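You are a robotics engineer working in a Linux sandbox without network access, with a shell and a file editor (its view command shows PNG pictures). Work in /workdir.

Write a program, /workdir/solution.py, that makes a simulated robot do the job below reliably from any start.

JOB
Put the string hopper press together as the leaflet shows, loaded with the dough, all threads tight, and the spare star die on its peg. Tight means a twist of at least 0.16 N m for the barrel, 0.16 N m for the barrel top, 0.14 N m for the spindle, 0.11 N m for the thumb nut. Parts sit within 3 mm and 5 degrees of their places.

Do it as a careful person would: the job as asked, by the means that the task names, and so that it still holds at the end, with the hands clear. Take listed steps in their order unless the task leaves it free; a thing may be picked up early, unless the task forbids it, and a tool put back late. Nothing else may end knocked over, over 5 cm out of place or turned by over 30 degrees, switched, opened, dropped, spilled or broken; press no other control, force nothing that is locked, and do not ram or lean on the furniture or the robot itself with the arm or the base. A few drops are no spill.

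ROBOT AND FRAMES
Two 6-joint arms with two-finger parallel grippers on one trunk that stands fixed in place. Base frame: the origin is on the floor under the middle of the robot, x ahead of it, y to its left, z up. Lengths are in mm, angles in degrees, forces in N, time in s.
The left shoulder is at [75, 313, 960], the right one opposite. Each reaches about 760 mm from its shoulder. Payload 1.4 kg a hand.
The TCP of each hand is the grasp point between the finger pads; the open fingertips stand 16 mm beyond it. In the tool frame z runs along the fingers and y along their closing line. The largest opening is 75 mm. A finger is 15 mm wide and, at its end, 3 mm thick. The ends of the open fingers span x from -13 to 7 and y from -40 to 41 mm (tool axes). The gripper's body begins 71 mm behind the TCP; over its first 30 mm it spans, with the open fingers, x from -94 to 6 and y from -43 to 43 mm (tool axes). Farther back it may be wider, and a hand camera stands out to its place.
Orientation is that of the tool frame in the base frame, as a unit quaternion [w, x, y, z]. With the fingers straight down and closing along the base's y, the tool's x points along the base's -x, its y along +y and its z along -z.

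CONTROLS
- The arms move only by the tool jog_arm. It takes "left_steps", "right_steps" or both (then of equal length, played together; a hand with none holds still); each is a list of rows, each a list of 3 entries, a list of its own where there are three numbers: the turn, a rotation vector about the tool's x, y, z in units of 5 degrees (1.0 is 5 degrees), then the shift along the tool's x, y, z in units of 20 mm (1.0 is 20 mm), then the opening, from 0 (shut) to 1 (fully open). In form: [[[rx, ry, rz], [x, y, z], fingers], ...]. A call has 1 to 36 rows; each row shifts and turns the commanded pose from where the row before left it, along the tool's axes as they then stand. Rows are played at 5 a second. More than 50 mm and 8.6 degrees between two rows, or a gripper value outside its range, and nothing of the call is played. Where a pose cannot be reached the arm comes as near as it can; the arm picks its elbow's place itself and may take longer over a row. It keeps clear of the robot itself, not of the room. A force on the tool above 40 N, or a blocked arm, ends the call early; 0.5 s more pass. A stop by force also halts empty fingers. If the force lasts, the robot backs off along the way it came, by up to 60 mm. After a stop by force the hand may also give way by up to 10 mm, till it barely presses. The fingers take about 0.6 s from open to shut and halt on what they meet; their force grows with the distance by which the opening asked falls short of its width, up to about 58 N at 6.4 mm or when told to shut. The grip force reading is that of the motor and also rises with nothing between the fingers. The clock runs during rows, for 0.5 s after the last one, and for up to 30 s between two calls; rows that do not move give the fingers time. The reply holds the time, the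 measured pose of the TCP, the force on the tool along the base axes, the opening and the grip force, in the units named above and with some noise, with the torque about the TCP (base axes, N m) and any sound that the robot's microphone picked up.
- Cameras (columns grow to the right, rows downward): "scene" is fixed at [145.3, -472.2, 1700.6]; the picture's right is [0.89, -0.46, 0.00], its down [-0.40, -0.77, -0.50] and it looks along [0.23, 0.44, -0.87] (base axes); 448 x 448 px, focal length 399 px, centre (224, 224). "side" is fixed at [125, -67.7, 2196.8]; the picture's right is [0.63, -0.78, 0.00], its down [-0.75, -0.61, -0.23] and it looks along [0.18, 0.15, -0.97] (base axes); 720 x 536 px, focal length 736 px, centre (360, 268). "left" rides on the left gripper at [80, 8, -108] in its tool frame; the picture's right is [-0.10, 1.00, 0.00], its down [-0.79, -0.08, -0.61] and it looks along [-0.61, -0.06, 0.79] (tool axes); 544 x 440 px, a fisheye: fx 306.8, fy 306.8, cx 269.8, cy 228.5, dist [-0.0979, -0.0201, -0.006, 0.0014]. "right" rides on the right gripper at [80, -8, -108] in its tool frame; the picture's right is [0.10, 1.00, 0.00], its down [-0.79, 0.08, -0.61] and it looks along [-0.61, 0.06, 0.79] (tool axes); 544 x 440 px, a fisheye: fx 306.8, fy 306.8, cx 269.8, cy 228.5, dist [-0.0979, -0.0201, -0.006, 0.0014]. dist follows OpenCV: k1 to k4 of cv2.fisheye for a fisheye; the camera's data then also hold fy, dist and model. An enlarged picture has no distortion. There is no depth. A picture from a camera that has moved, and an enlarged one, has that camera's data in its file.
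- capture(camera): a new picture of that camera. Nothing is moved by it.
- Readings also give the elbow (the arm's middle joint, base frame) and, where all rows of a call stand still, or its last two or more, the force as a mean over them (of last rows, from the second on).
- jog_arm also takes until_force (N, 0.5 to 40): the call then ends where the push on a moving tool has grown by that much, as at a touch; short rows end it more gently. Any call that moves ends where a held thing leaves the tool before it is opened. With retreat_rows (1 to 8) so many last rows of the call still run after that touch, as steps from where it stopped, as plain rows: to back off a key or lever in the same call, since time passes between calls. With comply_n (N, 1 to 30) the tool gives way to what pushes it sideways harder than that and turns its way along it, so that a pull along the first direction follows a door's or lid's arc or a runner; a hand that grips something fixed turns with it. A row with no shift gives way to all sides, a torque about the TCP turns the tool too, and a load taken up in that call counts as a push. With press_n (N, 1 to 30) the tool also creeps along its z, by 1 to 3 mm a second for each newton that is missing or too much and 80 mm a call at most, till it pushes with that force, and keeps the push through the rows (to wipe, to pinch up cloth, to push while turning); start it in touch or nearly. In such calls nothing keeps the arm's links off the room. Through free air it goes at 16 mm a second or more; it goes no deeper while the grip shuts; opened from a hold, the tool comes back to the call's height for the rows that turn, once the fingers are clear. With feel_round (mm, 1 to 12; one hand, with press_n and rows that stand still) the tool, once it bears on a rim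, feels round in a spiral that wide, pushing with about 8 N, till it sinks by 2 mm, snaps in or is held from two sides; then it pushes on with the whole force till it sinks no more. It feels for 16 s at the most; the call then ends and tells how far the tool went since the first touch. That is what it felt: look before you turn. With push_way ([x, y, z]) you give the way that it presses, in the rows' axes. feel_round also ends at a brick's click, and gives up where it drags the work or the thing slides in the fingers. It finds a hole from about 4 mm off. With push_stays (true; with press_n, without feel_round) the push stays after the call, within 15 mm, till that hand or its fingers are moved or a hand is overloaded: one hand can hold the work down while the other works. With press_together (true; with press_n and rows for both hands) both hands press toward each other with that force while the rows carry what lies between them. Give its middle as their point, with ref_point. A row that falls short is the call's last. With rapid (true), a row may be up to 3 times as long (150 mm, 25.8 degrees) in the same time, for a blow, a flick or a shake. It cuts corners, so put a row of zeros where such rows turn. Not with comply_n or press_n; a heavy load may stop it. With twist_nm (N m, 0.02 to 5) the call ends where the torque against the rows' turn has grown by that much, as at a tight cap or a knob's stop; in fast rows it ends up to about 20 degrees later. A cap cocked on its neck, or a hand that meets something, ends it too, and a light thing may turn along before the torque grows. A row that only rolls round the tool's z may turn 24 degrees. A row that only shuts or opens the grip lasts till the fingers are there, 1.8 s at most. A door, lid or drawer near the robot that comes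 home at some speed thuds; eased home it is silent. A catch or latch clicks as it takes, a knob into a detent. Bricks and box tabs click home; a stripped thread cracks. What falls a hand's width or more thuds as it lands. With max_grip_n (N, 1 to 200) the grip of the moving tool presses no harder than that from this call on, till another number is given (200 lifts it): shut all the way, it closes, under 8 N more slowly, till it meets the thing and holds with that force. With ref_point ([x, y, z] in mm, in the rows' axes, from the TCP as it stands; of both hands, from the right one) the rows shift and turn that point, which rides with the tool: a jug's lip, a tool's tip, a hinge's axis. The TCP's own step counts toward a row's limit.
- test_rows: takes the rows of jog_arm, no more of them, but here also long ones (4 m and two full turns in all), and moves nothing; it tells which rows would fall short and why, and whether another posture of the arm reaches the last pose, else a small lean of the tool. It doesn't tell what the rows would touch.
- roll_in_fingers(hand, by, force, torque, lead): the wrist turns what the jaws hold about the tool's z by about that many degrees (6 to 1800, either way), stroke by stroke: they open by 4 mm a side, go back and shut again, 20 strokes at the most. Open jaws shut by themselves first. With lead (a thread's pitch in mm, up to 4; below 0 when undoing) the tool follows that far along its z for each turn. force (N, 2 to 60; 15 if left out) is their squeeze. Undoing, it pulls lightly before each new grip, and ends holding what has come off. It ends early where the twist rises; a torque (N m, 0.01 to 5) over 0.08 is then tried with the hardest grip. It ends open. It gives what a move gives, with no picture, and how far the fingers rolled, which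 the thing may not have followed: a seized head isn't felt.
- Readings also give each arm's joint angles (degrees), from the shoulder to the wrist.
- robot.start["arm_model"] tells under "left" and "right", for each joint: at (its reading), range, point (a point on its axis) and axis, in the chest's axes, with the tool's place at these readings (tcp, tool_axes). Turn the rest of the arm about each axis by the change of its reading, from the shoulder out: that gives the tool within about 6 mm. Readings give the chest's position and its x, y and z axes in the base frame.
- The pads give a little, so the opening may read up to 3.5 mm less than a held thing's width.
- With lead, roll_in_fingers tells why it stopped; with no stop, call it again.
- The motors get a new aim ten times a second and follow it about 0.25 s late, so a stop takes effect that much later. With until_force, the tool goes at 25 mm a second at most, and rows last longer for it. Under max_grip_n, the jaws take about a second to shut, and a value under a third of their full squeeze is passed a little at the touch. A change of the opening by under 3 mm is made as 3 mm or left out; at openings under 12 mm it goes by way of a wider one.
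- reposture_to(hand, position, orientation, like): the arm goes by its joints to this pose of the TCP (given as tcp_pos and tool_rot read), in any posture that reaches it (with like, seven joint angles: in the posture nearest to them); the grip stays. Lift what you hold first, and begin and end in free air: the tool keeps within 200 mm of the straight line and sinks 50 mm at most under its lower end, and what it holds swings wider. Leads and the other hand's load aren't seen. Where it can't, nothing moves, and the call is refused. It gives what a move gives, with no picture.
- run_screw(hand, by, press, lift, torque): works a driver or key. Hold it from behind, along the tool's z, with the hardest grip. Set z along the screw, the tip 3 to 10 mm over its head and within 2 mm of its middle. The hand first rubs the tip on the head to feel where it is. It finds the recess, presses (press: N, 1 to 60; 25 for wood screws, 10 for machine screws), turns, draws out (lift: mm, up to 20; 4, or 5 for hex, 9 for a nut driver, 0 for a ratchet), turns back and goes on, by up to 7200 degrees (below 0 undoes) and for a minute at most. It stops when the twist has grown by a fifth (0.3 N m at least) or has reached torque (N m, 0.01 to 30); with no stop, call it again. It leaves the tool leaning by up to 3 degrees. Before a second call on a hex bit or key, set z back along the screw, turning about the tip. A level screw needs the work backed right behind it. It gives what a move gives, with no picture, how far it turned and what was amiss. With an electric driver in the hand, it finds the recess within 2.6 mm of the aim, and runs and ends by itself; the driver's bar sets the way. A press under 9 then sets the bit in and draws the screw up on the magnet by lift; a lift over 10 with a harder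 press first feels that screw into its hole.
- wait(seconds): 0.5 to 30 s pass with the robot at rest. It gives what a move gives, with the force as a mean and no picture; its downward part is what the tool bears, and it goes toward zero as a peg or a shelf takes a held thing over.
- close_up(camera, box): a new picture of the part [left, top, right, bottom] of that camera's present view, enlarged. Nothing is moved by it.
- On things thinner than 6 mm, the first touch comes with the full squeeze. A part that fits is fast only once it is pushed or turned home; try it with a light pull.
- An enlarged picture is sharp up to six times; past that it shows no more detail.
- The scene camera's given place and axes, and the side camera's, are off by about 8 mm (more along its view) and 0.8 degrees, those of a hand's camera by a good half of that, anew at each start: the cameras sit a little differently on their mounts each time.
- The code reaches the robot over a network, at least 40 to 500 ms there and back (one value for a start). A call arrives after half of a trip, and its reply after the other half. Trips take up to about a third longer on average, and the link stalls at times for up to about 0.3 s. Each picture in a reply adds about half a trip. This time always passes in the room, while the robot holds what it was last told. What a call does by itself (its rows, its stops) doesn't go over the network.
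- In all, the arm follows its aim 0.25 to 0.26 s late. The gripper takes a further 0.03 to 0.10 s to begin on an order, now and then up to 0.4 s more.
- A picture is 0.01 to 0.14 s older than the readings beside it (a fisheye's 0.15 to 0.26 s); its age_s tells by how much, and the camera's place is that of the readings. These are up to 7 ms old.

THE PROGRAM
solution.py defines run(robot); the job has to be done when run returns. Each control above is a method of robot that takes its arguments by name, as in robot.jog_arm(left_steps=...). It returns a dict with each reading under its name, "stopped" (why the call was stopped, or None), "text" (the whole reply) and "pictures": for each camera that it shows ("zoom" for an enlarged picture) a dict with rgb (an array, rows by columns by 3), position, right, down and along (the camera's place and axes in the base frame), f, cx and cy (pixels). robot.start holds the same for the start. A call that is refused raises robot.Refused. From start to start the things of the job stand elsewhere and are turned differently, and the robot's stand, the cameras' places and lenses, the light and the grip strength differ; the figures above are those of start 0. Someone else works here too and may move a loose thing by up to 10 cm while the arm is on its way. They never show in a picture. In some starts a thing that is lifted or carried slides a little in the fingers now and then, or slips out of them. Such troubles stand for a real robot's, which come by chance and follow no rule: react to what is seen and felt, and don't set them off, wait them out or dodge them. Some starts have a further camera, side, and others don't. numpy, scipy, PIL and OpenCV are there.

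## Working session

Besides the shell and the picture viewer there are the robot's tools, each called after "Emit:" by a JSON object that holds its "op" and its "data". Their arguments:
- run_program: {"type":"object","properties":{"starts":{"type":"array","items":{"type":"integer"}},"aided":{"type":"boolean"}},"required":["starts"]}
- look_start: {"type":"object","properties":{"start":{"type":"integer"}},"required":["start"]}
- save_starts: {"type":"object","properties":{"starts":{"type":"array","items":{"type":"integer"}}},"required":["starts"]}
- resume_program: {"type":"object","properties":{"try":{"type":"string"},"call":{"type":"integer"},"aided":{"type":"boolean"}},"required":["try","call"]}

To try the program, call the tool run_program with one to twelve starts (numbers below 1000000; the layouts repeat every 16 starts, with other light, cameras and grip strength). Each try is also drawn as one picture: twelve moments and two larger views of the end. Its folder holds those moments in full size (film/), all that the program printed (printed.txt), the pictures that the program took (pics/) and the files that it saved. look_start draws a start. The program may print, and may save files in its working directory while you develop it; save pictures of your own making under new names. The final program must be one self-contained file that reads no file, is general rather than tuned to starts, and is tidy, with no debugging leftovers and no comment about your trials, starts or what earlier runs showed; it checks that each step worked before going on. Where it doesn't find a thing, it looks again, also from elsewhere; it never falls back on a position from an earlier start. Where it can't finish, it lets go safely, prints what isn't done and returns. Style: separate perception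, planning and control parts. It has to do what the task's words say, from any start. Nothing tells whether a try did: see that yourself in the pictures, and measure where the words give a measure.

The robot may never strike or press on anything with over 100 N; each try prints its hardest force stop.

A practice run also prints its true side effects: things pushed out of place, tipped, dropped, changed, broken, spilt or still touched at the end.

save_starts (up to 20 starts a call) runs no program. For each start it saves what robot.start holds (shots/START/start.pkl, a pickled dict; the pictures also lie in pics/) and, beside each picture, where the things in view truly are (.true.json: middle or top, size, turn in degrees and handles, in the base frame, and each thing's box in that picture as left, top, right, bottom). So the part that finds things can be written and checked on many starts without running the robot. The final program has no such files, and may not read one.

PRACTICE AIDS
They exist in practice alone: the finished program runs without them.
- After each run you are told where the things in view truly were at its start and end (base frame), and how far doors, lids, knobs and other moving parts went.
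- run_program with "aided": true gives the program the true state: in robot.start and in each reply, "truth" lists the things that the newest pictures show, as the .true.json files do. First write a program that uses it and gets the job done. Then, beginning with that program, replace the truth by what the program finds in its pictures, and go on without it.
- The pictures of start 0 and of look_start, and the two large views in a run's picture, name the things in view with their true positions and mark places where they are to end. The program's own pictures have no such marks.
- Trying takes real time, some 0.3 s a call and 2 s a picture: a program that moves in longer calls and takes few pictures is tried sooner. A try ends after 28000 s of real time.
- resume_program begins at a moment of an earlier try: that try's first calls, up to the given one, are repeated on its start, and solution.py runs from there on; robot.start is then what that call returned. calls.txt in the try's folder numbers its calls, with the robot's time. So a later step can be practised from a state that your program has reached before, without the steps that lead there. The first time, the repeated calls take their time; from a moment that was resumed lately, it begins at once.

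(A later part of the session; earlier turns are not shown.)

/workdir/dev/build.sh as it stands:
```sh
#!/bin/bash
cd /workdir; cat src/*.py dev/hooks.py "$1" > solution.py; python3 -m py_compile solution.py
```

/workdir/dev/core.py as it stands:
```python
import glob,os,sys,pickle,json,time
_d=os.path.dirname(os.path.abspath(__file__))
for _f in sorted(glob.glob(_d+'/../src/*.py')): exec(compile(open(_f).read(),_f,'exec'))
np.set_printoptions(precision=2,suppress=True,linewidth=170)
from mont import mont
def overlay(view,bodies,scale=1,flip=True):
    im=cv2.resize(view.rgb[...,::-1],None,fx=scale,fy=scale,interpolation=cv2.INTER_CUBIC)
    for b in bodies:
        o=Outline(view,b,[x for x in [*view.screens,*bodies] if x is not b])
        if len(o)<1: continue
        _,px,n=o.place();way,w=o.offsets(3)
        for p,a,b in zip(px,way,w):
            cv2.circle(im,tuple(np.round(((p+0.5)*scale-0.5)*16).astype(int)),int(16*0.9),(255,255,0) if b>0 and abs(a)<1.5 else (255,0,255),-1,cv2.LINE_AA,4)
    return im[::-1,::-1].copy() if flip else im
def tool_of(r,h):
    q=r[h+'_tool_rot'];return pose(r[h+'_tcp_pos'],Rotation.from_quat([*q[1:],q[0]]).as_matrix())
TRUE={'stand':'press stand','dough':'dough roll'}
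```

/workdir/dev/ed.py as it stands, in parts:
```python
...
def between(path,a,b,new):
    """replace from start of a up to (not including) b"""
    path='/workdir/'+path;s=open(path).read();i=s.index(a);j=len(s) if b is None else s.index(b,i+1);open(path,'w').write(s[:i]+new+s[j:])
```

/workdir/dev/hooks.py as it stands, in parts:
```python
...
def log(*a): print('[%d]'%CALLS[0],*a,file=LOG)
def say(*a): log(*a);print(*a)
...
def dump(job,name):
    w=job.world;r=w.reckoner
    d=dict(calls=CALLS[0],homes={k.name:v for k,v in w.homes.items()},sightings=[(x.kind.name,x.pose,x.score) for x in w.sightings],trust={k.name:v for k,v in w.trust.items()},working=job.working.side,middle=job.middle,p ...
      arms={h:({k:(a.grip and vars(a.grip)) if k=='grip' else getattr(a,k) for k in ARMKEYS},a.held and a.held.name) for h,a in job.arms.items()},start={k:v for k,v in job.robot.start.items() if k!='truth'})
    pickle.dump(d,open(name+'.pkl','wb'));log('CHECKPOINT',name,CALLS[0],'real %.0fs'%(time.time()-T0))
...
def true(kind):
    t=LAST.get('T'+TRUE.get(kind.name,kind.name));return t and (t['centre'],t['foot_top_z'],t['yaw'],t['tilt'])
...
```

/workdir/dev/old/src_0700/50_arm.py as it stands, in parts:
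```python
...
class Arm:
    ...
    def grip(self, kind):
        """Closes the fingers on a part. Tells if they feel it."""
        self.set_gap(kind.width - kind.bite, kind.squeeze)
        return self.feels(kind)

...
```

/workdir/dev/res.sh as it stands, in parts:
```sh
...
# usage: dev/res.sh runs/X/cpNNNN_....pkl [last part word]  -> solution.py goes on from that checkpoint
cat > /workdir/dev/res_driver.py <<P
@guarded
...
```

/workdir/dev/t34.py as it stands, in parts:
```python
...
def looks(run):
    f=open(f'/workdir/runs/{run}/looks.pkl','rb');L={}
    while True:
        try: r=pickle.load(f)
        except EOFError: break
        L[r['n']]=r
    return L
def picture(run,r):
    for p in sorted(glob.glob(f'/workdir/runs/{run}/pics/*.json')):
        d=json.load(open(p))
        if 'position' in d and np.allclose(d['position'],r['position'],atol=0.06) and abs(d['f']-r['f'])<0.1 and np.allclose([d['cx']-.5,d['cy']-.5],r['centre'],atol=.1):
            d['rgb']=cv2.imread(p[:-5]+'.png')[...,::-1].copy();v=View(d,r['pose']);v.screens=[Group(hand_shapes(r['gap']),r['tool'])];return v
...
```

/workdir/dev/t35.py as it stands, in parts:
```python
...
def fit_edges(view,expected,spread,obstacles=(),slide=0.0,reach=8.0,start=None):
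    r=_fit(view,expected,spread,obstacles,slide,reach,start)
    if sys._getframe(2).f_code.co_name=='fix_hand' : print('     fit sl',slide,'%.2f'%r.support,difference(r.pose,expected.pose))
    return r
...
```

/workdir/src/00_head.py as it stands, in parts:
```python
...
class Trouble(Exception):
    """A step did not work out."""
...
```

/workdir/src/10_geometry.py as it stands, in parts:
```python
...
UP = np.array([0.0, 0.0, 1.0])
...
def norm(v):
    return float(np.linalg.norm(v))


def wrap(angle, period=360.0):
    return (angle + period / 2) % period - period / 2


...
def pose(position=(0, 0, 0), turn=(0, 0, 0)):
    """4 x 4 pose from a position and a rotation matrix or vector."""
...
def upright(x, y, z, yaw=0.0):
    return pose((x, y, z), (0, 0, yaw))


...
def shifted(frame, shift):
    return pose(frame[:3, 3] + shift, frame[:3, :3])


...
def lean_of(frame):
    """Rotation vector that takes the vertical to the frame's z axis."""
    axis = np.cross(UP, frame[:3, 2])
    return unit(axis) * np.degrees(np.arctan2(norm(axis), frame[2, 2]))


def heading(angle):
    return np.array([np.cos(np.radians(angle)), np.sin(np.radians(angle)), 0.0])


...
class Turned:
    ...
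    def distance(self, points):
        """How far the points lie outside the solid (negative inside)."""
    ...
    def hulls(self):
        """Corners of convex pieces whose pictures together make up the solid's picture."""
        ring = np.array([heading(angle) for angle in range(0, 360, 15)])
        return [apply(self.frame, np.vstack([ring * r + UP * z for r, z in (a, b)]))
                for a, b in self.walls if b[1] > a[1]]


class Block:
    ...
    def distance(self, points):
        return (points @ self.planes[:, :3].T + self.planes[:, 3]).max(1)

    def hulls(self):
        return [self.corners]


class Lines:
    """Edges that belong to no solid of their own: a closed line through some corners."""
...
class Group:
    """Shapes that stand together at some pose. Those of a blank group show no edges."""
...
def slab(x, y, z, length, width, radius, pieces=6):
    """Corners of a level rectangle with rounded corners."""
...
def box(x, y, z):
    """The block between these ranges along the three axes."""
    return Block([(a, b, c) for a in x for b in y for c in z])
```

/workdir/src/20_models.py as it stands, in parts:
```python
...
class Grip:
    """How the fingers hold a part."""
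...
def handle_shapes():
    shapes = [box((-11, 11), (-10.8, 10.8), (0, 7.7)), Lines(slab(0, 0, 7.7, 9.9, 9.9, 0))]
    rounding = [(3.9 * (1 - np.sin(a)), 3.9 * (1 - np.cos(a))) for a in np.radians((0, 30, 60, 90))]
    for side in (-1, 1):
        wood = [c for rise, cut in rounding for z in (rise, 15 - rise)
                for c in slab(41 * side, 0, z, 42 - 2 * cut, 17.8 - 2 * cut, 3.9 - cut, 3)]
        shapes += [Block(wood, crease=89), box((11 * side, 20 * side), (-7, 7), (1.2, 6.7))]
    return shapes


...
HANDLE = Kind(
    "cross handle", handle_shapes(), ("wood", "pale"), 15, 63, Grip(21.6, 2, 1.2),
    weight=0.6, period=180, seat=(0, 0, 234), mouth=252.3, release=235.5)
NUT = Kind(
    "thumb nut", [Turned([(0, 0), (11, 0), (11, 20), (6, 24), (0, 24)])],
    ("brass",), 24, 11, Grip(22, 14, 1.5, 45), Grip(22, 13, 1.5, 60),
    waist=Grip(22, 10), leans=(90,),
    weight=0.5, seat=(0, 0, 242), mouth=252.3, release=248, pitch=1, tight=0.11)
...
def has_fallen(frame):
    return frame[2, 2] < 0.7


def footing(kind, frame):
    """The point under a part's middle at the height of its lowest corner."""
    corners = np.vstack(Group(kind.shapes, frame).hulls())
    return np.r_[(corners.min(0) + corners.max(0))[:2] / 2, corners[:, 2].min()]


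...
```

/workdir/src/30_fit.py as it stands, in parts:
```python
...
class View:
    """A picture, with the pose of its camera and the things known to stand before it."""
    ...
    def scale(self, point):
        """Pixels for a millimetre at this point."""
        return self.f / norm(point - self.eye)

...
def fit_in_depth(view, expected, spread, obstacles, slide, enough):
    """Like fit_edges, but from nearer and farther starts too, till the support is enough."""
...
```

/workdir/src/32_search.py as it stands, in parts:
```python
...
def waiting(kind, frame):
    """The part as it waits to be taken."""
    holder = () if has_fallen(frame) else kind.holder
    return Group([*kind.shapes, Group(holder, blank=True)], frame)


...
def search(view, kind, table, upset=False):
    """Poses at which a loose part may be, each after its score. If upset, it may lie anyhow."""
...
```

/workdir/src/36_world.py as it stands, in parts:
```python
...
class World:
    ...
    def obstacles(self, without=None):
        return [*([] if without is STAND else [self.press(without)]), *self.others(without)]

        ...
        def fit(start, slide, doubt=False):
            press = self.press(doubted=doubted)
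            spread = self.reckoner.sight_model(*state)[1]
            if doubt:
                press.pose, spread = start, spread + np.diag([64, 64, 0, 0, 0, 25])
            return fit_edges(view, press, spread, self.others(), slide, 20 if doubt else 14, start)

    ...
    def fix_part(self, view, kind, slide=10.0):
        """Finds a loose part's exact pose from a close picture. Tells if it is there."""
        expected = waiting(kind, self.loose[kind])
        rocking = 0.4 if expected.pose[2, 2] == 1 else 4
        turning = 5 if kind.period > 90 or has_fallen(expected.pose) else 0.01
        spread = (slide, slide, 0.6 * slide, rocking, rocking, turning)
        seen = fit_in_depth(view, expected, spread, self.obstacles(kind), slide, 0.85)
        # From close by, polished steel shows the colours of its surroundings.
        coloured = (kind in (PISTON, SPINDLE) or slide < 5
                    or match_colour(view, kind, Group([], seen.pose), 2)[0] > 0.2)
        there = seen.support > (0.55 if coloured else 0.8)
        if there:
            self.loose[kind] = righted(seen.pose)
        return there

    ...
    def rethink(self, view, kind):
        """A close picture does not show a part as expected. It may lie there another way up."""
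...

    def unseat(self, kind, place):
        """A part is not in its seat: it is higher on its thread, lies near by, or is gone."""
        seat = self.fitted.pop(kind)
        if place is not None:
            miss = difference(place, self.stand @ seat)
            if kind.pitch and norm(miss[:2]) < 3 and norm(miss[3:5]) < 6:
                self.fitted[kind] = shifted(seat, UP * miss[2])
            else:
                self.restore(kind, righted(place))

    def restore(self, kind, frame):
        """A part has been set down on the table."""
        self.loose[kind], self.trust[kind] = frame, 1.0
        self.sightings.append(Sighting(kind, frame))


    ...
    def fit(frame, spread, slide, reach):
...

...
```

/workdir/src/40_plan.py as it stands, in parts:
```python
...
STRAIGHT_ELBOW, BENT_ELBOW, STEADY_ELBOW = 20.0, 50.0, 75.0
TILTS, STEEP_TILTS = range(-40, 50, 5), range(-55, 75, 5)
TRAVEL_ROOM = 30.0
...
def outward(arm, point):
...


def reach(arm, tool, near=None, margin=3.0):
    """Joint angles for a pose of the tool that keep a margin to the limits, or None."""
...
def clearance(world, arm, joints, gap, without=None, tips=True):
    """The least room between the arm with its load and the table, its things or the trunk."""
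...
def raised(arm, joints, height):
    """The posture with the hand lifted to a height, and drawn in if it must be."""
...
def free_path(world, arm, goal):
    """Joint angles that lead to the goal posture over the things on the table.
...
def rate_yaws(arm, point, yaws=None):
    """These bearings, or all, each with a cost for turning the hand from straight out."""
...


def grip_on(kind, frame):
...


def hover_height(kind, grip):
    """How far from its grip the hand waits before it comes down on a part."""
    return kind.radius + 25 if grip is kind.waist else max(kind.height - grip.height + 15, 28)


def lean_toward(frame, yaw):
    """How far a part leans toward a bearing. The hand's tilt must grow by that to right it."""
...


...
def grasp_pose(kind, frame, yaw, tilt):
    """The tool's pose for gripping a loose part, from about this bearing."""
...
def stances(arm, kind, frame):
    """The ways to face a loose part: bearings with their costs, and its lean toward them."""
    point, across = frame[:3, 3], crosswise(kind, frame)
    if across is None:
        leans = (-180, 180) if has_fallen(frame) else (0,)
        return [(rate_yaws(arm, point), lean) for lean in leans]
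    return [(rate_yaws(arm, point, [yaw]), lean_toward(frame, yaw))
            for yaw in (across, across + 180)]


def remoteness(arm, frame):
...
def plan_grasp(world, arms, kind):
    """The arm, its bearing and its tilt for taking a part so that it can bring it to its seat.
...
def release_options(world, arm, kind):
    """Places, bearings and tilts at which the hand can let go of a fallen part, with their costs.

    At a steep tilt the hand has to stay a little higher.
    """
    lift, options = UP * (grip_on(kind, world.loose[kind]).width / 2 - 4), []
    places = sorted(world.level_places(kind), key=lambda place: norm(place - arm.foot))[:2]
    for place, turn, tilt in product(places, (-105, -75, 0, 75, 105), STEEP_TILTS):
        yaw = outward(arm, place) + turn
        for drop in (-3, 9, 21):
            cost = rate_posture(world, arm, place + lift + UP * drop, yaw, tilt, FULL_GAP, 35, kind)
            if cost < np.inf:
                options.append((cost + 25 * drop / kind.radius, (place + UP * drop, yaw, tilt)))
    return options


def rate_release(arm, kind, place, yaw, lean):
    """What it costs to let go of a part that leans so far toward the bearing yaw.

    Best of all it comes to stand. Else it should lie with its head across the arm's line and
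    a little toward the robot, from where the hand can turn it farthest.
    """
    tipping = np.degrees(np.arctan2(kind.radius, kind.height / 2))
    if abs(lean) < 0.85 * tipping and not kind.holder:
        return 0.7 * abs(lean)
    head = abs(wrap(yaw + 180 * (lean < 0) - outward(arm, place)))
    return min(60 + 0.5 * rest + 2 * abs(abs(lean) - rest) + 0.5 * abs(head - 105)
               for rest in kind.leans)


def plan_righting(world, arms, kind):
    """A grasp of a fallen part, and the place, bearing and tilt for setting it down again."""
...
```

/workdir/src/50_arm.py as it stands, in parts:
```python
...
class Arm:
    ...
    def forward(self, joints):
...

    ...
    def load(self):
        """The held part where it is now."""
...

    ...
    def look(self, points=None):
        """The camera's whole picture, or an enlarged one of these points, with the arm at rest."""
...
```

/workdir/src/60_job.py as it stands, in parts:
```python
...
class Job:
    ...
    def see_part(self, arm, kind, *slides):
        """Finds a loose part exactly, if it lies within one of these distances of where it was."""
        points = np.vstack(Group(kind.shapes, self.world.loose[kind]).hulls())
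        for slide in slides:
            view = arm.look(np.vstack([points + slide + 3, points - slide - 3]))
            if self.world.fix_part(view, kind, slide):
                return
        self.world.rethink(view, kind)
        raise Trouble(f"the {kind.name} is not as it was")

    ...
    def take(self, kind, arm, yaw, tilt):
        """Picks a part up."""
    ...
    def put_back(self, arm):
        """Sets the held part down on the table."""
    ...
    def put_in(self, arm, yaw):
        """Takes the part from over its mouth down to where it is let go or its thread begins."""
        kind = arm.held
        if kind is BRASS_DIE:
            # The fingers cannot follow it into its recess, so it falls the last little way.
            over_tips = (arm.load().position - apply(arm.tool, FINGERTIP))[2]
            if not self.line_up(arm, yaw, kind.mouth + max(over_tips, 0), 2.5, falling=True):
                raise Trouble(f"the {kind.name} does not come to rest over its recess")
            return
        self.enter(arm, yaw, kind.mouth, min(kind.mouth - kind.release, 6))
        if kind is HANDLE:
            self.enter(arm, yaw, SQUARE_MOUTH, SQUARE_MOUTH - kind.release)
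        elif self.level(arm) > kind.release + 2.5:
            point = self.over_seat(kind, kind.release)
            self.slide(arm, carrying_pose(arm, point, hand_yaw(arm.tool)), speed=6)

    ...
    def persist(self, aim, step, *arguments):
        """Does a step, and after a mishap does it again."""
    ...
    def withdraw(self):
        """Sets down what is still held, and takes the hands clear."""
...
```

View /tmp/m.png

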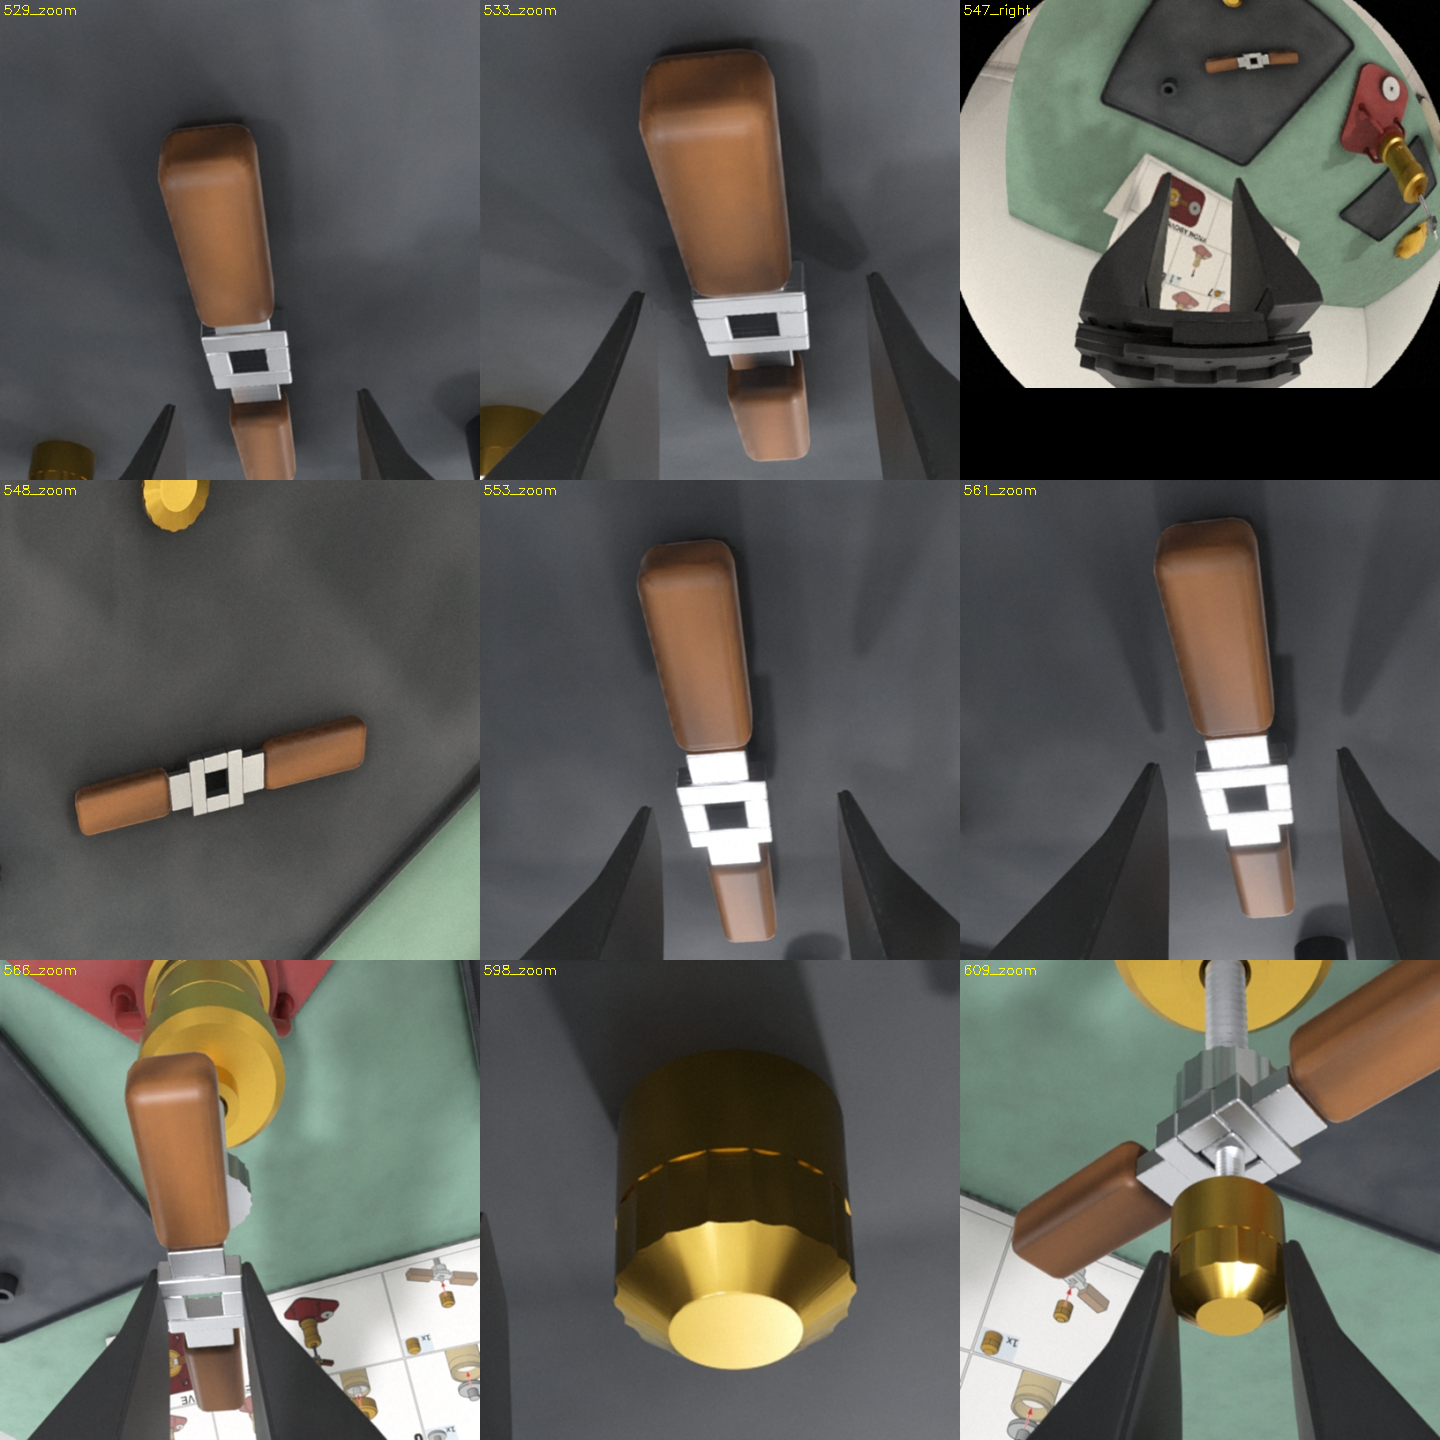

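```bash
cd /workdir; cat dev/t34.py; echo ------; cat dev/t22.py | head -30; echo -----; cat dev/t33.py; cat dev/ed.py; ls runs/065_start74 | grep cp
```

```text
from core import *
KINDS={k.name:k for k in (STAND,*PARTS)}
def looks(run):
    f=open(f'/workdir/runs/{run}/looks.pkl','rb');L={}
    while True:
        try: r=pickle.load(f)
        except EOFError: break
        L[r['n']]=r
    return L
def picture(run,r):
    for p in sorted(glob.glob(f'/workdir/runs/{run}/pics/*.json')):
        d=json.load(open(p))
        if 'position' in d and np.allclose(d['position'],r['position'],atol=0.06) and abs(d['f']-r['f'])<0.1 and np.allclose([d['cx']-.5,d['cy']-.5],r['centre'],atol=.1):
            d['rgb']=cv2.imread(p[:-5]+'.png')[...,::-1].copy();v=View(d,r['pose']);v.screens=[Group(hand_shapes(r['gap']),r['tool'])];return v
if __name__=='__main__':
    run='063_start36';L=looks(run);ims=[]
    for n in (99,102,103,112,113,123):
        r=L[n];v=picture(run,r);t=time.time()
        found=sorted(search(v,STAR_DIE,r['stand'][2,3],True),key=lambda x:-x[0])
        print(n,'%.1fs'%(time.time()-t),[('%.2f'%s,round(norm(lean_of(f))),round(bearing(f[:3,2])),f[:3,3].round().tolist()) for s,f in found[:4]])
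        if found: cv2.imwrite(f'/tmp/o{n}.jpg',overlay(v,[Group(STAR_DIE.shapes,found[0][1])]))
------
from core import *
KINDS={k.name:k for k in (STAND,*PARTS)}
def load(path):
    d=pickle.load(open(path,'rb'))
    class R: start=d['start']
    job=Job(R);w=job.world;r=w.reckoner;r.errors,r.covariance,r.stand=d['rk'];w.bare=d['bare'];w.loose={KINDS[k]:v for k,v in d['loose'].items()}
    w.fitted={KINDS[k]:v for k,v in d['fitted'].items()};w.homes={KINDS[k]:v for k,v in d.get('homes',{}).items()}
    for h in SIDES:
        for k,v in d['arms'][h][0].items(): k in ('mount','joints','order','play') and setattr(job.arms[h],k,v)
    return job
if __name__=='__main__':
    job=load('/workdir/runs/056_start35/cp0628_take_top.pkl');w=job.world
    a=job.arms['left'];print(a.chain.low,a.chain.high)
    print({k.name:v.round() for k,v in w.homes.items()})
    for arm in job.arms.values():
      for place in w.level_places(TOP):
        print(arm.side,place.round(),round(norm((place-arm.foot)[:2])))
        for dy in (-120,-105,-90,-60,0,60,90,105,120):
            ok=[t for t in range(-60,66,5) if rate_posture(w,arm,place+UP*26,outward(arm,place)+dy,t,75,35,TOP)<np.inf]
            print('  ',dy,ok and (min(ok),max(ok)),end='')
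        print()
-----
from t22 import *
for run in sorted(glob.glob('/workdir/runs/062_*'))+sorted(glob.glob('/workdir/runs/055_*')):
    job=load(glob.glob(run+'/cp*draw_stand_near*')[0]);w=job.world
    rows=[json.loads(l) for l in open(run+'/raw.log')];B=hand_balls(50)
    c=[((TRUNK.distance(apply(job.arms[q[1]].forward(np.array(q[7]))[0],B[:,:3]))-B[:,3]).min(),q[0],q[2]) for q in rows[::2]]
    out=[]
    for k in PARTS:
        if k not in w.loose: w.fitted[k]=pose(k.seat);continue
        g=plan_grasp(w,job.arms.values(),k)
        if g:
            a,yaw,tilt=g;cs,y=plan_seating(w,a,k,tilt);out.append('%s%d/%d'%(a.side[0],tilt,cs)+('/%d'%wrap(y) if k is STAR_DIE else ''))
        else: out.append('NONE')
        w.fitted[k]=pose(k.seat);del w.loose[k]
    print(run[-11:],'trunk %d %s %s'%min(c),*out)
def sub(path,a,b,n=1):
    path='/workdir/'+path;s=open(path).read();assert s.count(a)>=1,(path,a);open(path,'w').write(s.replace(a,b) if n==0 else s.replace(a,b,n))
def between(path,a,b,new):
    """replace from start of a up to (not including) b"""
    path='/workdir/'+path;s=open(path).read();i=s.index(a);j=len(s) if b is None else s.index(b,i+1);open(path,'w').write(s[:i]+new+s[j:])
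cp0047_prepare_.pkl
cp0096_draw_stand_near_.pkl
cp0107_take_die.pkl
cp0158_place_die.pkl
cp0159_fit_die.pkl
cp0170_take_die.pkl
cp0186_place_die.pkl
cp0187_fit_die.pkl
cp0198_take_barrel.pkl
cp0244_place_barrel.pkl
cp0305_fit_barrel.pkl
cp0317_take_dough.pkl
cp0345_place_dough.pkl
cp0346_fit_dough.pkl
cp0360_take_piston.pkl
cp0370_place_piston.pkl
cp0371_fit_piston.pkl
cp0385_take_top.pkl
cp0409_place_top.pkl
cp0477_fit_top.pkl
cp0491_take_spindle.pkl
cp0505_place_spindle.pkl
cp0594_fit_spindle.pkl
cp0603_take_handle.pkl
cp0623_place_handle.pkl
cp0624_fit_handle.pkl
cp0633_take_nut.pkl
cp0651_take_nut.pkl
cp0681_take_nut.pkl
cp0700_place_nut.pkl
cp0827_fit_nut.pkl
```

```bash
cd /workdir && cp -r src dev/old/src_1620 && python3 - <<'E'
import sys; sys.path.insert(0,'/workdir/dev'); from ed import *
sub('src/20_models.py','''    shapes = [box((-11, 11), (-10.8, 10.8), (0, 7.7)), Lines(slab(0, 0, 7.7, 9.9, 9.9, 0))]
''','''    shapes = [box((-11, 11), (-10.8, 10.8), (0, 7.7))]
    shapes += [Lines(slab(0, 0, z, 9.9, 9.9, 0)) for z in (0, 7.7)]
''')
sub('src/20_models.py','''15, 63, Grip(21.6, 2, 1.2),
    weight=0.6,''','''15, 63, Grip(21.6, 2, 1.2),
    waist=Grip(21.6, 2.5, 1.5, bite=21.6), leans=(180,),
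    weight=0.6,''')
E
cat > dev/t37.py <<'E'
from t34 import *
def over(f): return f@pose(UP*15,(180,0,0))
for run in sorted(glob.glob('/workdir/runs/06[257]_*')):
    run=os.path.basename(run);L=looks(run);cps=sorted(glob.glob(f'/workdir/runs/{run}/cp*take_handle*'))
    if not cps: continue
    n=int(os.path.basename(cps[0])[2:6]);out=[]
    for k,r in L.items():
        if n-25<k<n and 'cross handle' in r['loose'] and 'spindle' in r['fitted']:
            v=picture(run,r)
            if v is None: continue
            f=r['loose']['cross handle']
            if v.scale(f[:3,3])<2: continue
            sp=(10,10,6,.4,.4,5)
            a=fit_in_depth(v,waiting(HANDLE,f),sp,[],10,.85);b=fit_in_depth(v,waiting(HANDLE,over(a.pose)),sp,[],10,.85)
            c=fit_edges(v,waiting(HANDLE,over(a.pose)),sp,reach=14)
            out.append('%.2f/%.2f/%.2f'%(a.support,b.support,c.support))
    print(run,*out)
for n in (529,533,548,553,561):
    p=f'/workdir/runs/066_start84/pics/{n}_zoom';d=json.load(open(p+'.json'));d['rgb']=cv2.imread(p+'.png')[...,::-1].copy();v=View(d)
    t=time.time();found=sorted(search(v,HANDLE,720,True),key=lambda x:-x[0])
    print(n,'%.1fs'%(time.time()-t),[('%.2f'%s,round(norm(lean_of(f))),f[:3,3].round().tolist()) for s,f in found[:8]])
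E
python3 dev/t37.py
```

```text
062_start40 0.00/0.00/0.00 1.00/0.65/0.62 0.95/0.54/0.66
062_start41 0.99/0.97/0.97 0.98/0.75/0.67 0.96/0.63/0.66
062_start43 0.00/0.00/0.00 0.96/0.66/0.66 0.96/0.67/0.67 0.96/0.64/0.64
062_start48 0.00/0.00/0.00 0.97/0.72/0.72 0.92/0.63/0.60
062_start49 0.93/0.70/0.70 0.95/0.96/0.91 0.99/0.81/0.79 1.00/0.76/0.69
062_start54 0.00/0.00/0.00 1.00/0.72/0.72 0.97/0.64/0.64
062_start58 0.00/0.00/0.00 0.00/0.00/0.00 0.98/0.76/0.65 0.96/0.76/0.66
065_start59 0.00/0.00/0.00 0.90/0.57/0.53 0.88/0.60/0.57
065_start64 0.88/0.93/0.93 1.00/1.00/1.00 1.00/0.73/0.72 0.92/0.63/0.63
065_start65 0.00/0.00/0.00 0.99/0.71/0.68 0.93/0.73/0.65 0.93/0.73/0.67
065_start68 0.00/0.00/0.00 0.93/0.77/0.59 0.95/0.66/0.58 0.94/0.66/0.56
065_start70 0.00/0.00/0.00 1.00/0.69/0.70 0.96/0.68/0.68
065_start72 0.00/0.00/0.00 1.00/0.65/0.66 0.94/0.57/0.63
065_start73 0.87/0.85/0.85 0.94/0.96/0.96 0.98/0.75/0.72 0.97/0.67/0.66
065_start74 0.00/0.00/0.00 0.00/0.00/0.00 0.98/0.78/0.72 0.97/0.79/0.69
067_start71 0.00/0.00/0.00 0.00/0.00/0.00 1.00/0.83/0.77 0.97/0.67/0.67
529 6.5s [('0.84', 173, [431.0, -202.0, 745.0]), ('0.65', 178, [433.0, -231.0, 739.0]), ('0.65', 2, [435.0, -114.0, 730.0]), ('0.59', 176, [435.0, -117.0, 743.0]), ('0.58', 2, [433.0, -233.0, 724.0]), ('0.42', 1, [429.0, -233.0, 724.0]), ('0.31', 3, [437.0, -119.0, 723.0]), ('0.22', 173, [437.0, -124.0, 739.0])]
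533 10.0s [('0.34', 1, [434.0, -81.0, 719.0]), ('0.25', 179, [435.0, -104.0, 737.0]), ('0.24', 177, [433.0, -96.0, 738.0]), ('0.23', 6, [433.0, -91.0, 722.0]), ('0.18', 179, [439.0, -86.0, 743.0]), ('0.10', 5, [433.0, -79.0, 726.0]), ('0.10', 1, [432.0, -76.0, 728.0]), ('0.09', 175, [430.0, -89.0, 741.0])]
548 2.0s [('0.90', 178, [430.0, -82.0, 743.0]), ('0.90', 178, [430.0, -82.0, 743.0]), ('0.76', 5, [433.0, -79.0, 725.0]), ('0.75', 5, [431.0, -81.0, 724.0]), ('0.75', 6, [433.0, -79.0, 725.0]), ('0.74', 6, [433.0, -79.0, 725.0]), ('0.72', 168, [431.0, -81.0, 738.0]), ('0.20', 176, [473.0, -133.0, 740.0])]
553 6.0s [('0.41', 2, [403.0, -81.0, 724.0]), ('0.38', 175, [490.0, -179.0, 738.0]), ('0.36', 9, [489.0, -180.0, 717.0]), ('0.32', 175, [391.0, -63.0, 739.0]), ('0.32', 173, [404.0, -84.0, 739.0]), ('0.28', 177, [496.0, -179.0, 740.0]), ('0.18', 3, [399.0, -80.0, 726.0]), ('0.11', 1, [473.0, -240.0, 723.0])]
561 5.3s [('0.41', 3, [398.0, -74.0, 726.0]), ('0.33', 171, [401.0, -80.0, 739.0]), ('0.18', 5, [394.0, -74.0, 723.0]), ('0.18', 178, [405.0, -78.0, 738.0]), ('0.15', 174, [397.0, -77.0, 739.0]), ('0.12', 5, [396.0, -76.0, 723.0])]
```

```bash
cd /workdir && python3 - <<'E'
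import sys; sys.path.insert(0,'/workdir/dev'); from ed import *
sub('src/36_world.py','''        seen = fit_in_depth(view, expected, spread, self.obstacles(kind), slide, 0.85)
''','''        seen = fit_in_depth(view, expected, spread, self.obstacles(kind), slide, 0.85)
        if kind is HANDLE:      # It looks much the same when it lies upside down.
            overturned = waiting(kind, expected.pose @ pose(UP * kind.height, (180, 0, 0)))
            other = fit_in_depth(view, overturned, spread, self.obstacles(kind), slide, 0.85)
            seen = max(seen, other, key=lambda fit: fit.support + 0.06 * has_fallen(fit.pose))
''')
sub('src/36_world.py','''    def unseat(self, kind, place):''','''    def has_room(self, kind, points):
        """Whether a part could lie along these points, clear of the things and of their holders."""
        holders = [Group(other.holder, pose(place)) for other, place in self.homes.items()]
        return Group([*self.obstacles(kind), *holders]).distance(points).min() > 20

    def unseat(self, kind, place):''')
sub('src/60_job.py','''        points = np.vstack(Group(kind.shapes, self.world.loose[kind]).hulls())
        for slide in slides:
            view = arm.look(np.vstack([points + slide + 3, points - slide - 3]))
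            if self.world.fix_part(view, kind, slide):
                return
        self.world.rethink(view, kind)
''','''        world, before = self.world, self.world.loose[kind]
        points = np.vstack(Group(kind.shapes, before).hulls())
        for slide in slides:
            view = arm.look(np.vstack([points + slide + 3, points - slide - 3]))
            if world.fix_part(view, kind, slide):
                if has_fallen(world.loose[kind]) != has_fallen(before):
                    raise Trouble(f"the {kind.name} lies the other way up")
                return
        world.rethink(view, kind)
''')
sub('src/40_plan.py','''    if across is None:
        leans = (-180, 180) if has_fallen(frame) else (0,)
        return [(rate_yaws(arm, point), lean) for lean in leans]
    return [(rate_yaws(arm, point, [yaw]), lean_toward(frame, yaw))
            for yaw in (across, across + 180)]
''','''    if across is None:
        leans = (-180, 180) if has_fallen(frame) else (0,)
        return [(rate_yaws(arm, point), lean) for lean in leans]
    leans = [(yaw, lean_toward(frame, yaw)) for yaw in (across, across + 180)]
    leans += [(yaw, lean - 360 * np.sign(lean)) for yaw, lean in leans if abs(lean) > 160]
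    return [(rate_yaws(arm, point, [yaw]), lean) for yaw, lean in leans]
''')
sub('src/40_plan.py','''    At a steep tilt the hand has to stay a little higher.
    """
    lift, options = UP * (grip_on(kind, world.loose[kind]).width / 2 - 4), []
''','''    At a steep tilt the hand has to stay a little higher. The handle is set on one end beside
    the place, and tips over onto it toward the hand.
    """
    lift, options = UP * (kind.radius - 4), []
''')
sub('src/40_plan.py','''        yaw = outward(arm, place) + turn
        for drop in (-3, 9, 21):
''','''        yaw = outward(arm, place) + turn
        if kind is HANDLE:
            half = kind.radius * np.sign(tilt) * heading(yaw)
            if not world.has_room(kind, np.linspace(place - half, place + half, 9)):
                continue
            place = place + 0.8 * half
        for drop in (-3, 9, 21):
''')
sub('src/40_plan.py','''    tipping = np.degrees(np.arctan2(kind.radius, kind.height / 2))
    if abs(lean)''','''    if kind is HANDLE:
        return abs(lean) if abs(lean) < 82 else np.inf
    tipping = np.degrees(np.arctan2(kind.radius, kind.height / 2))
    if abs(lean)''')
sub('src/40_plan.py','range(-55, 75, 5)','range(-65, 75, 5)')
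E
cat > dev/t38.py <<'E'
from t22 import *
rng=np.random.default_rng(1)
for run in sorted(glob.glob('/workdir/runs/065_*'))+sorted(glob.glob('/workdir/runs/062_*'))[:4]:
    cp=sorted(glob.glob(run+'/cp*take_handle*'))
    if not cp: continue
    job=load(cp[0]);w=job.world;home=w.homes[HANDLE];out=[]
    for i in range(3):
        p=home+np.r_[rng.normal(0,30,2),0];yaw=rng.uniform(0,180)
        w.loose[HANDLE]=upright(*p,yaw)@pose(UP*15,(180,0,0));t=time.time()
        if NUT in w.loose and waiting(HANDLE,w.loose[HANDLE]).distance([w.loose[NUT][:3,3]])[0]<20: continue
        try:
            assert plan_grasp(w,job.arms.values(),HANDLE) is None
            (a,y,tilt),(place,fy,ft)=plan_righting(w,job.arms.values(),HANDLE)
            out.append('%s r%d %d/%d -> %d/%d dz%d %.0fs |'%(a.side[0],norm((p-a.foot)[:2]),wrap(y-outward(a,p)),tilt,wrap(fy-outward(a,place)),ft,place[2]-home[2],time.time()-t))
        except Trouble: out.append('NONE %d %d |'%(norm((p-job.arms['right'].foot)[:2]),wrap(yaw-outward(job.arms['right'],p),180)))
    print(run[-11:],*out,flush=True)
E
timeout 560 python3 dev/t38.py
```

```text
065_start59 r r479 0/45 -> -110/-65 dz21 16s | r r436 47/45 -> -110/-65 dz21 16s | r r452 72/45 -> -110/-65 dz21 16s |
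065_start64 r r447 78/45 -> -112/-65 dz19 16s | r r455 54/45 -> -112/-65 dz19 16s |
065_start65 r r303 -59/45 -> -83/-65 dz9 14s | r r332 -24/45 -> -83/-65 dz9 13s |
065_start68 r r413 -34/50 -> 111/-65 dz9 13s | r r451 77/50 -> 111/-65 dz9 14s | r r443 -49/50 -> 111/-65 dz9 15s |
065_start70 r r474 66/45 -> -111/-65 dz21 17s | r r466 -45/45 -> -111/-65 dz21 17s | r r440 -48/45 -> -111/-65 dz21 17s |
065_start72 r r433 -59/45 -> -111/-65 dz24 16s | r r426 -74/40 -> -111/-65 dz24 16s | r r439 -47/45 -> -111/-65 dz24 16s |
065_start73 r r402 -56/45 -> -112/-65 dz21 15s | r r427 60/45 -> -112/-65 dz21 15s | r r395 89/45 -> -112/-65 dz21 16s |
065_start74 r r389 -35/45 -> -113/-65 dz21 15s | r r353 85/45 -> -113/-65 dz21 16s |
062_start40 r r424 -85/45 -> -111/-65 dz21 16s | r r453 -32/45 -> -111/-65 dz21 16s | r r394 -76/45 -> -111/-65 dz21 16s |
062_start41 r r438 10/40 -> -112/-65 dz20 16s | r r398 -65/45 -> -112/-65 dz20 17s | r r398 27/45 -> -112/-65 dz20 16s |
062_start43 r r501 43/45 -> -111/-65 dz21 18s | r r471 51/45 -> -111/-65 dz21 18s |
```

```bash
cd /workdir && python3 - <<'E'
import sys; sys.path.insert(0,'/workdir/dev'); from ed import *
sub('src/40_plan.py','return abs(lean) if abs(lean) < 82 else np.inf','return 0.25 * abs(lean) if abs(lean) < 82 else np.inf')
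E
cat > dev/x68.py <<'E'
@guarded
def run(robot):
    job=restore(robot,CP);w=job.world
    f=w.loose[HANDLE];w.homes[HANDLE]=footing(HANDLE,f)
    w.loose[HANDLE]=f@pose(UP*15,(180,0,0))
    grasp,release=plan_righting(w,job.arms.values(),HANDLE)
    w.loose[HANDLE]=f
    job.take(HANDLE,*grasp);job.working.source=release;job.put_back(job.working)
    job.working.look();log('WATCH flipped',true(HANDLE));dump(job,'cp%04d_flipped'%CALLS[0])
    try:
        for k in (HANDLE,):
            w.tried.clear();job.persist('to fit the '+k.name,job.fit,k)
    except (Trouble,robot.Refused) as t: say('Stopped',t)
    job.withdraw();say('calls',CALLS[0])
CP='/workdir/runs/065_start74/cp0594_fit_spindle.pkl'
E
dev/build.sh dev/x68.py; cat dev/w.sh
```

```text
#!/bin/bash
grep "WATCH\|TROUBLE\|TEXT\|CLAIMS examine" /workdir/runs/$1/dev.log | grep -v "None \[.hardest press\|reposture_to None\|see_thread\|WATCH fit\|WATCH screw\|WATCH place\|TROUBLE fit\|TROUBLE place\|step_back" | cut -c1-${2:-140}
```

Emit:
{"op": "resume_program", "data": {"try": "065_start74", "call": 594, "aided": true}}

```text
start 74: the program ran to its end; ended at 1050 s after 1 calls; force stops 0; side effects: none; picture: runs/068_start74/film.png
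truly, at the start (base frame, mm): press stand middle [582.0, -41.0, 761.0], turned -111.0 degrees; brass die middle [415.0, 155.0, 735.0], turned -90.0 degrees; star die middle [415.0, 260.0, 735.0], turned -90.0 degrees; dough roll middle [555.0, 287.0, 751.0], turned -38.0 degrees; piston middle [400.0, -246.0, 736.0], turned -88.0 degrees; cross handle middle [477.0, -293.0, 731.0], turned -88.0 degrees; barrel middle [555.0, -240.0, 765.0], turned -88.0 degrees; barrel top middle [590.0, 141.0, 742.0], turned 56.0 degrees; spindle middle [559.0, -345.0, 769.0], turned -88.0 degrees; thumb nut middle [404.0, -351.0, 736.0], turned -88.0 degrees; yellow t-shirt middle [532.0, 550.0, 742.0], its own corners (two of the hem, then the upper outer ends) [[481.0, 526.0, 723.0], [536.0, 556.0, 722.0], [565.0, 488.0, 721.0], [488.0, 665.0, 721.0]], the middle of its top edge [577.0, 585.0, 722.0], 22% lying open; parts tray middle [480.0, 215.0, 727.0], turned -90.0 degrees; parts tray middle [477.0, -303.0, 733.0], turned -88.0 degrees
truly, at the end (base frame, mm): press stand middle [407.0, -36.0, 761.0], turned -147.0 degrees; brass die middle [387.0, -50.0, 800.0], turned -113.0 degrees; star die middle [460.0, -1.0, 741.0], turned -82.0 degrees; dough roll middle [387.0, -51.0, 829.0], turned -81.0 degrees; piston middle [385.0, -49.0, 868.0], turned -59.0 degrees; cross handle middle [477.0, -293.0, 731.0], turned -88.0 degrees; barrel middle [386.0, -50.0, 831.0], turned 3.0 degrees; barrel top middle [386.0, -50.0, 880.0], turned 77.0 degrees; spindle middle [386.0, -50.0, 927.0], turned 12.0 degrees; thumb nut middle [404.0, -351.0, 736.0], turned -88.0 degrees; yellow t-shirt middle [532.0, 550.0, 742.0], its own corners (two of the hem, then the upper outer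 ends) [[481.0, 526.0, 723.0], [536.0, 556.0, 722.0], [565.0, 488.0, 721.0], [488.0, 665.0, 721.0]], the middle of its top edge [577.0, 585.0, 722.0], 22% lying open; parts tray middle [480.0, 215.0, 727.0], turned -90.0 degrees; parts tray middle [477.0, -303.0, 733.0], turned -88.0 degrees
run:2763 run:2833 g:2789 take:2343 travel:2144 free_path:1514 <run_path>.Trouble: there is no free way for the arm
```

```bash
cd /workdir && cat runs/068_start74/dev.log | cut -c1-200; cat > dev/t39.py <<'E'
from t22 import *
job=load('/workdir/runs/065_start74/cp0594_fit_spindle.pkl');w=job.world
f=w.loose[HANDLE];w.homes[HANDLE]=footing(HANDLE,f);w.loose[HANDLE]=f@pose(UP*15,(180,0,0))
(arm,yaw,tilt),rel=plan_righting(w,job.arms.values(),HANDLE);print(arm.side,yaw,tilt,rel)
for fr in (w.loose[HANDLE],f):
    w.loose[HANDLE]=fr;grip=grip_on(HANDLE,fr);h=hover_height(HANDLE,grip)
    goal=reach(arm,shifted(grasp_pose(HANDLE,fr,yaw,tilt),UP*h));print(h,goal,arm.joints,clearance(w,arm,goal,44),clearance(w,arm,arm.joints,44))
    arm.gap=arm.asked_gap=44
    try: print(free_path(w,arm,goal))
    except Trouble as t:
        print(t)
        for height in (850,950,1050): print(height,raised(arm,goal,height),arm.forward(raised(arm,goal,height))[0][:3,3],arm.forward(raised(arm,arm.joints,height))[0][:3,3])
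E
python3 dev/t39.py
```

```text
[594] WATCH plan_righting cross handle right lean -180 grasp -88 45 release [ 391. -206.  721.] -113 -55 left -80
[595] r relax<travel t1050 tip [373.4 -62.9 988.4] lag [ 0.01  0.02  0.19 -0.01  0.04 -0.01] mv [-0.01 -0.02 -0.2   0.01 -0.04  0.01] b [ 0.  -0.  -0.2  0.1 -0.   0. ] gap 37.4 0.1 f [-1.6 -0.7 -0.1] 
[595] TROUBLE take cross handle there is no free way for the arm ([477.0, -293.0, 731.0], [724.0, 739.0], -88.0, 0)
[595] run:2763 run:2833 g:2789 take:2343 travel:2144 free_path:1514 <run_path>.Trouble: there is no free way for the arm
right 270.08710067980627 45 (array([ 391.41, -205.79,  720.54]), np.float64(-97.25442741993604), -55)
88 [ 13.3   41.35  87.41  59.12 133.32 101.31] [38.34 28.53 61.62 76.41 88.92 -4.48] 60 25.520286956137532
[array([38.34, 28.53, 61.62, 76.41, 88.92, -4.48]), array([ 15.27,  20.88,  84.25,  84.62, 132.89, 103.95]), array([ 13.3 ,  41.35,  87.41,  59.12, 133.32, 101.31])]
28 [ 14.03  48.81  89.97  49.78 133.17 102.29] [38.34 28.53 61.62 76.41 88.92 -4.48] 21.3344593989023 25.520286956137532
there is no free way for the arm
850 [ 13.97  39.79  84.8   63.92 133.18 102.2 ] [ 459.5  -300.55  850.  ] [ 371.18  -64.58 1003.34]
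950 [ 13.89  35.12  69.27  84.06 133.2  102.1 ] [ 459.5  -300.55  950.  ] [ 371.18  -64.58 1003.34]
1050 [ 14.03  48.81  89.97  49.78 133.17 102.29] [ 459.5  -300.55  765.95] [ 339.28  -88.71 1050.  ]
```

```bash
cd /workdir && python3 - <<'E'
import sys; sys.path.insert(0,'/workdir/dev'); from ed import *
between('src/40_plan.py','def raised(','def free_path','''def raised(arm, joints, height):
    """The posture with the hand lifted as far toward a height as it goes, drawn in if need be."""
    tool = arm.forward(joints)[0]
    inward = -heading(outward(arm, tool[:3, 3]))
    for rise, drawn in product(np.arange(height - tool[2, 3], 0, -40), range(0, 200, 20)):
        posture = reach(arm, shifted(tool, UP * rise + inward * drawn), joints)
        if posture is not None:
            return posture
    return joints


''')
E
time python3 dev/t39.py
```

```text
right 270.08710067980627 45 (array([ 391.41, -205.79,  720.54]), np.float64(-97.25442741993604), -55)
88 [ 13.3   41.35  87.41  59.12 133.32 101.31] [38.34 28.53 61.62 76.41 88.92 -4.48] 60 25.520286956137532
[array([38.19, 16.36, 67.17, 83.06, 88.89, -4.64]), array([ 14.51,  25.23,  79.18,  84.63, 133.06, 102.93]), array([ 13.3 ,  41.35,  87.41,  59.12, 133.32, 101.31])]
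28 [ 14.03  48.81  89.97  49.78 133.17 102.29] [38.34 28.53 61.62 76.41 88.92 -4.48] 21.3344593989023 25.520286956137532
[array([38.27, 26.05, 56.43, 84.08, 88.9 , -4.56]), array([ 14.5 ,  30.27,  74.44,  84.32, 133.06, 102.92]), array([ 14.03,  48.81,  89.97,  49.78, 133.17, 102.29])]
real	0m26.380s
user	0m24.221s
sys	0m0.137s
```

```bash
cd /workdir && python3 - <<'E'
import sys; sys.path.insert(0,'/workdir/dev'); from ed import *
sub('src/40_plan.py','''    return kind.radius + 25 if grip is kind.waist else max(kind.height - grip.height + 15, 28)
''','''    if grip is kind.waist:
        return min(kind.radius, kind.height) + 25
    return max(kind.height - grip.height + 15, 28)
''')
E
dev/build.sh dev/x68.py
```

```text
(no output)
```

Emit:
{"op": "resume_program", "data": {"try": "065_start74", "call": 594, "aided": true}}

```text
start 74: the program ran to its end; ended at 1245 s after 104 calls; force stops 0; side effects: none; picture: runs/069_start74/film.png
truly, at the start (base frame, mm): press stand middle [582.0, -41.0, 761.0], turned -111.0 degrees; brass die middle [415.0, 155.0, 735.0], turned -90.0 degrees; star die middle [415.0, 260.0, 735.0], turned -90.0 degrees; dough roll middle [555.0, 287.0, 751.0], turned -38.0 degrees; piston middle [400.0, -246.0, 736.0], turned -88.0 degrees; cross handle middle [477.0, -293.0, 731.0], turned -88.0 degrees; barrel middle [555.0, -240.0, 765.0], turned -88.0 degrees; barrel top middle [590.0, 141.0, 742.0], turned 56.0 degrees; spindle middle [559.0, -345.0, 769.0], turned -88.0 degrees; thumb nut middle [404.0, -351.0, 736.0], turned -88.0 degrees; yellow t-shirt middle [532.0, 550.0, 742.0], its own corners (two of the hem, then the upper outer ends) [[481.0, 526.0, 723.0], [536.0, 556.0, 722.0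], [565.0, 488.0, 721.0], [488.0, 665.0, 721.0]], the middle of its top edge [577.0, 585.0, 722.0], 22% lying open; parts tray middle [480.0, 215.0, 727.0], turned -90.0 degrees; parts tray middle [477.0, -303.0, 733.0], turned -88.0 degrees
truly, at the end (base frame, mm): press stand middle [407.0, -36.0, 761.0], turned -147.0 degrees; star die middle [460.0, -1.0, 741.0], turned -82.0 degrees; cross handle middle [386.0, -50.0, 961.0], turned -169.0 degrees; barrel middle [386.0, -50.0, 831.0], turned 3.0 degrees; barrel top middle [386.0, -50.0, 880.0], turned 77.0 degrees; spindle middle [386.0, -50.0, 927.0], turned 12.0 degrees; thumb nut middle [404.0, -351.0, 736.0], turned -88.0 degrees; parts tray middle [477.0, -303.0, 733.0], turned -88.0 degrees; yellow t-shirt middle [532.0, 550.0, 742.0], its own corners (two of the hem, then the upper outer ends) [[481.0, 526.0, 723.0], [536.0, 556.0, 722.0], [565.0, 488.0, 721.0], [488.0, 665.0, 721.0]], the middle of its top edge [577.0, 585.0, 722.0], 22% lying open; parts tray middle [480.0, 215.0, 727.0], turned -90.0 degrees
Attempt 1 to fit the cross handle failed: the cross handle lies the other way up.
calls 698
```

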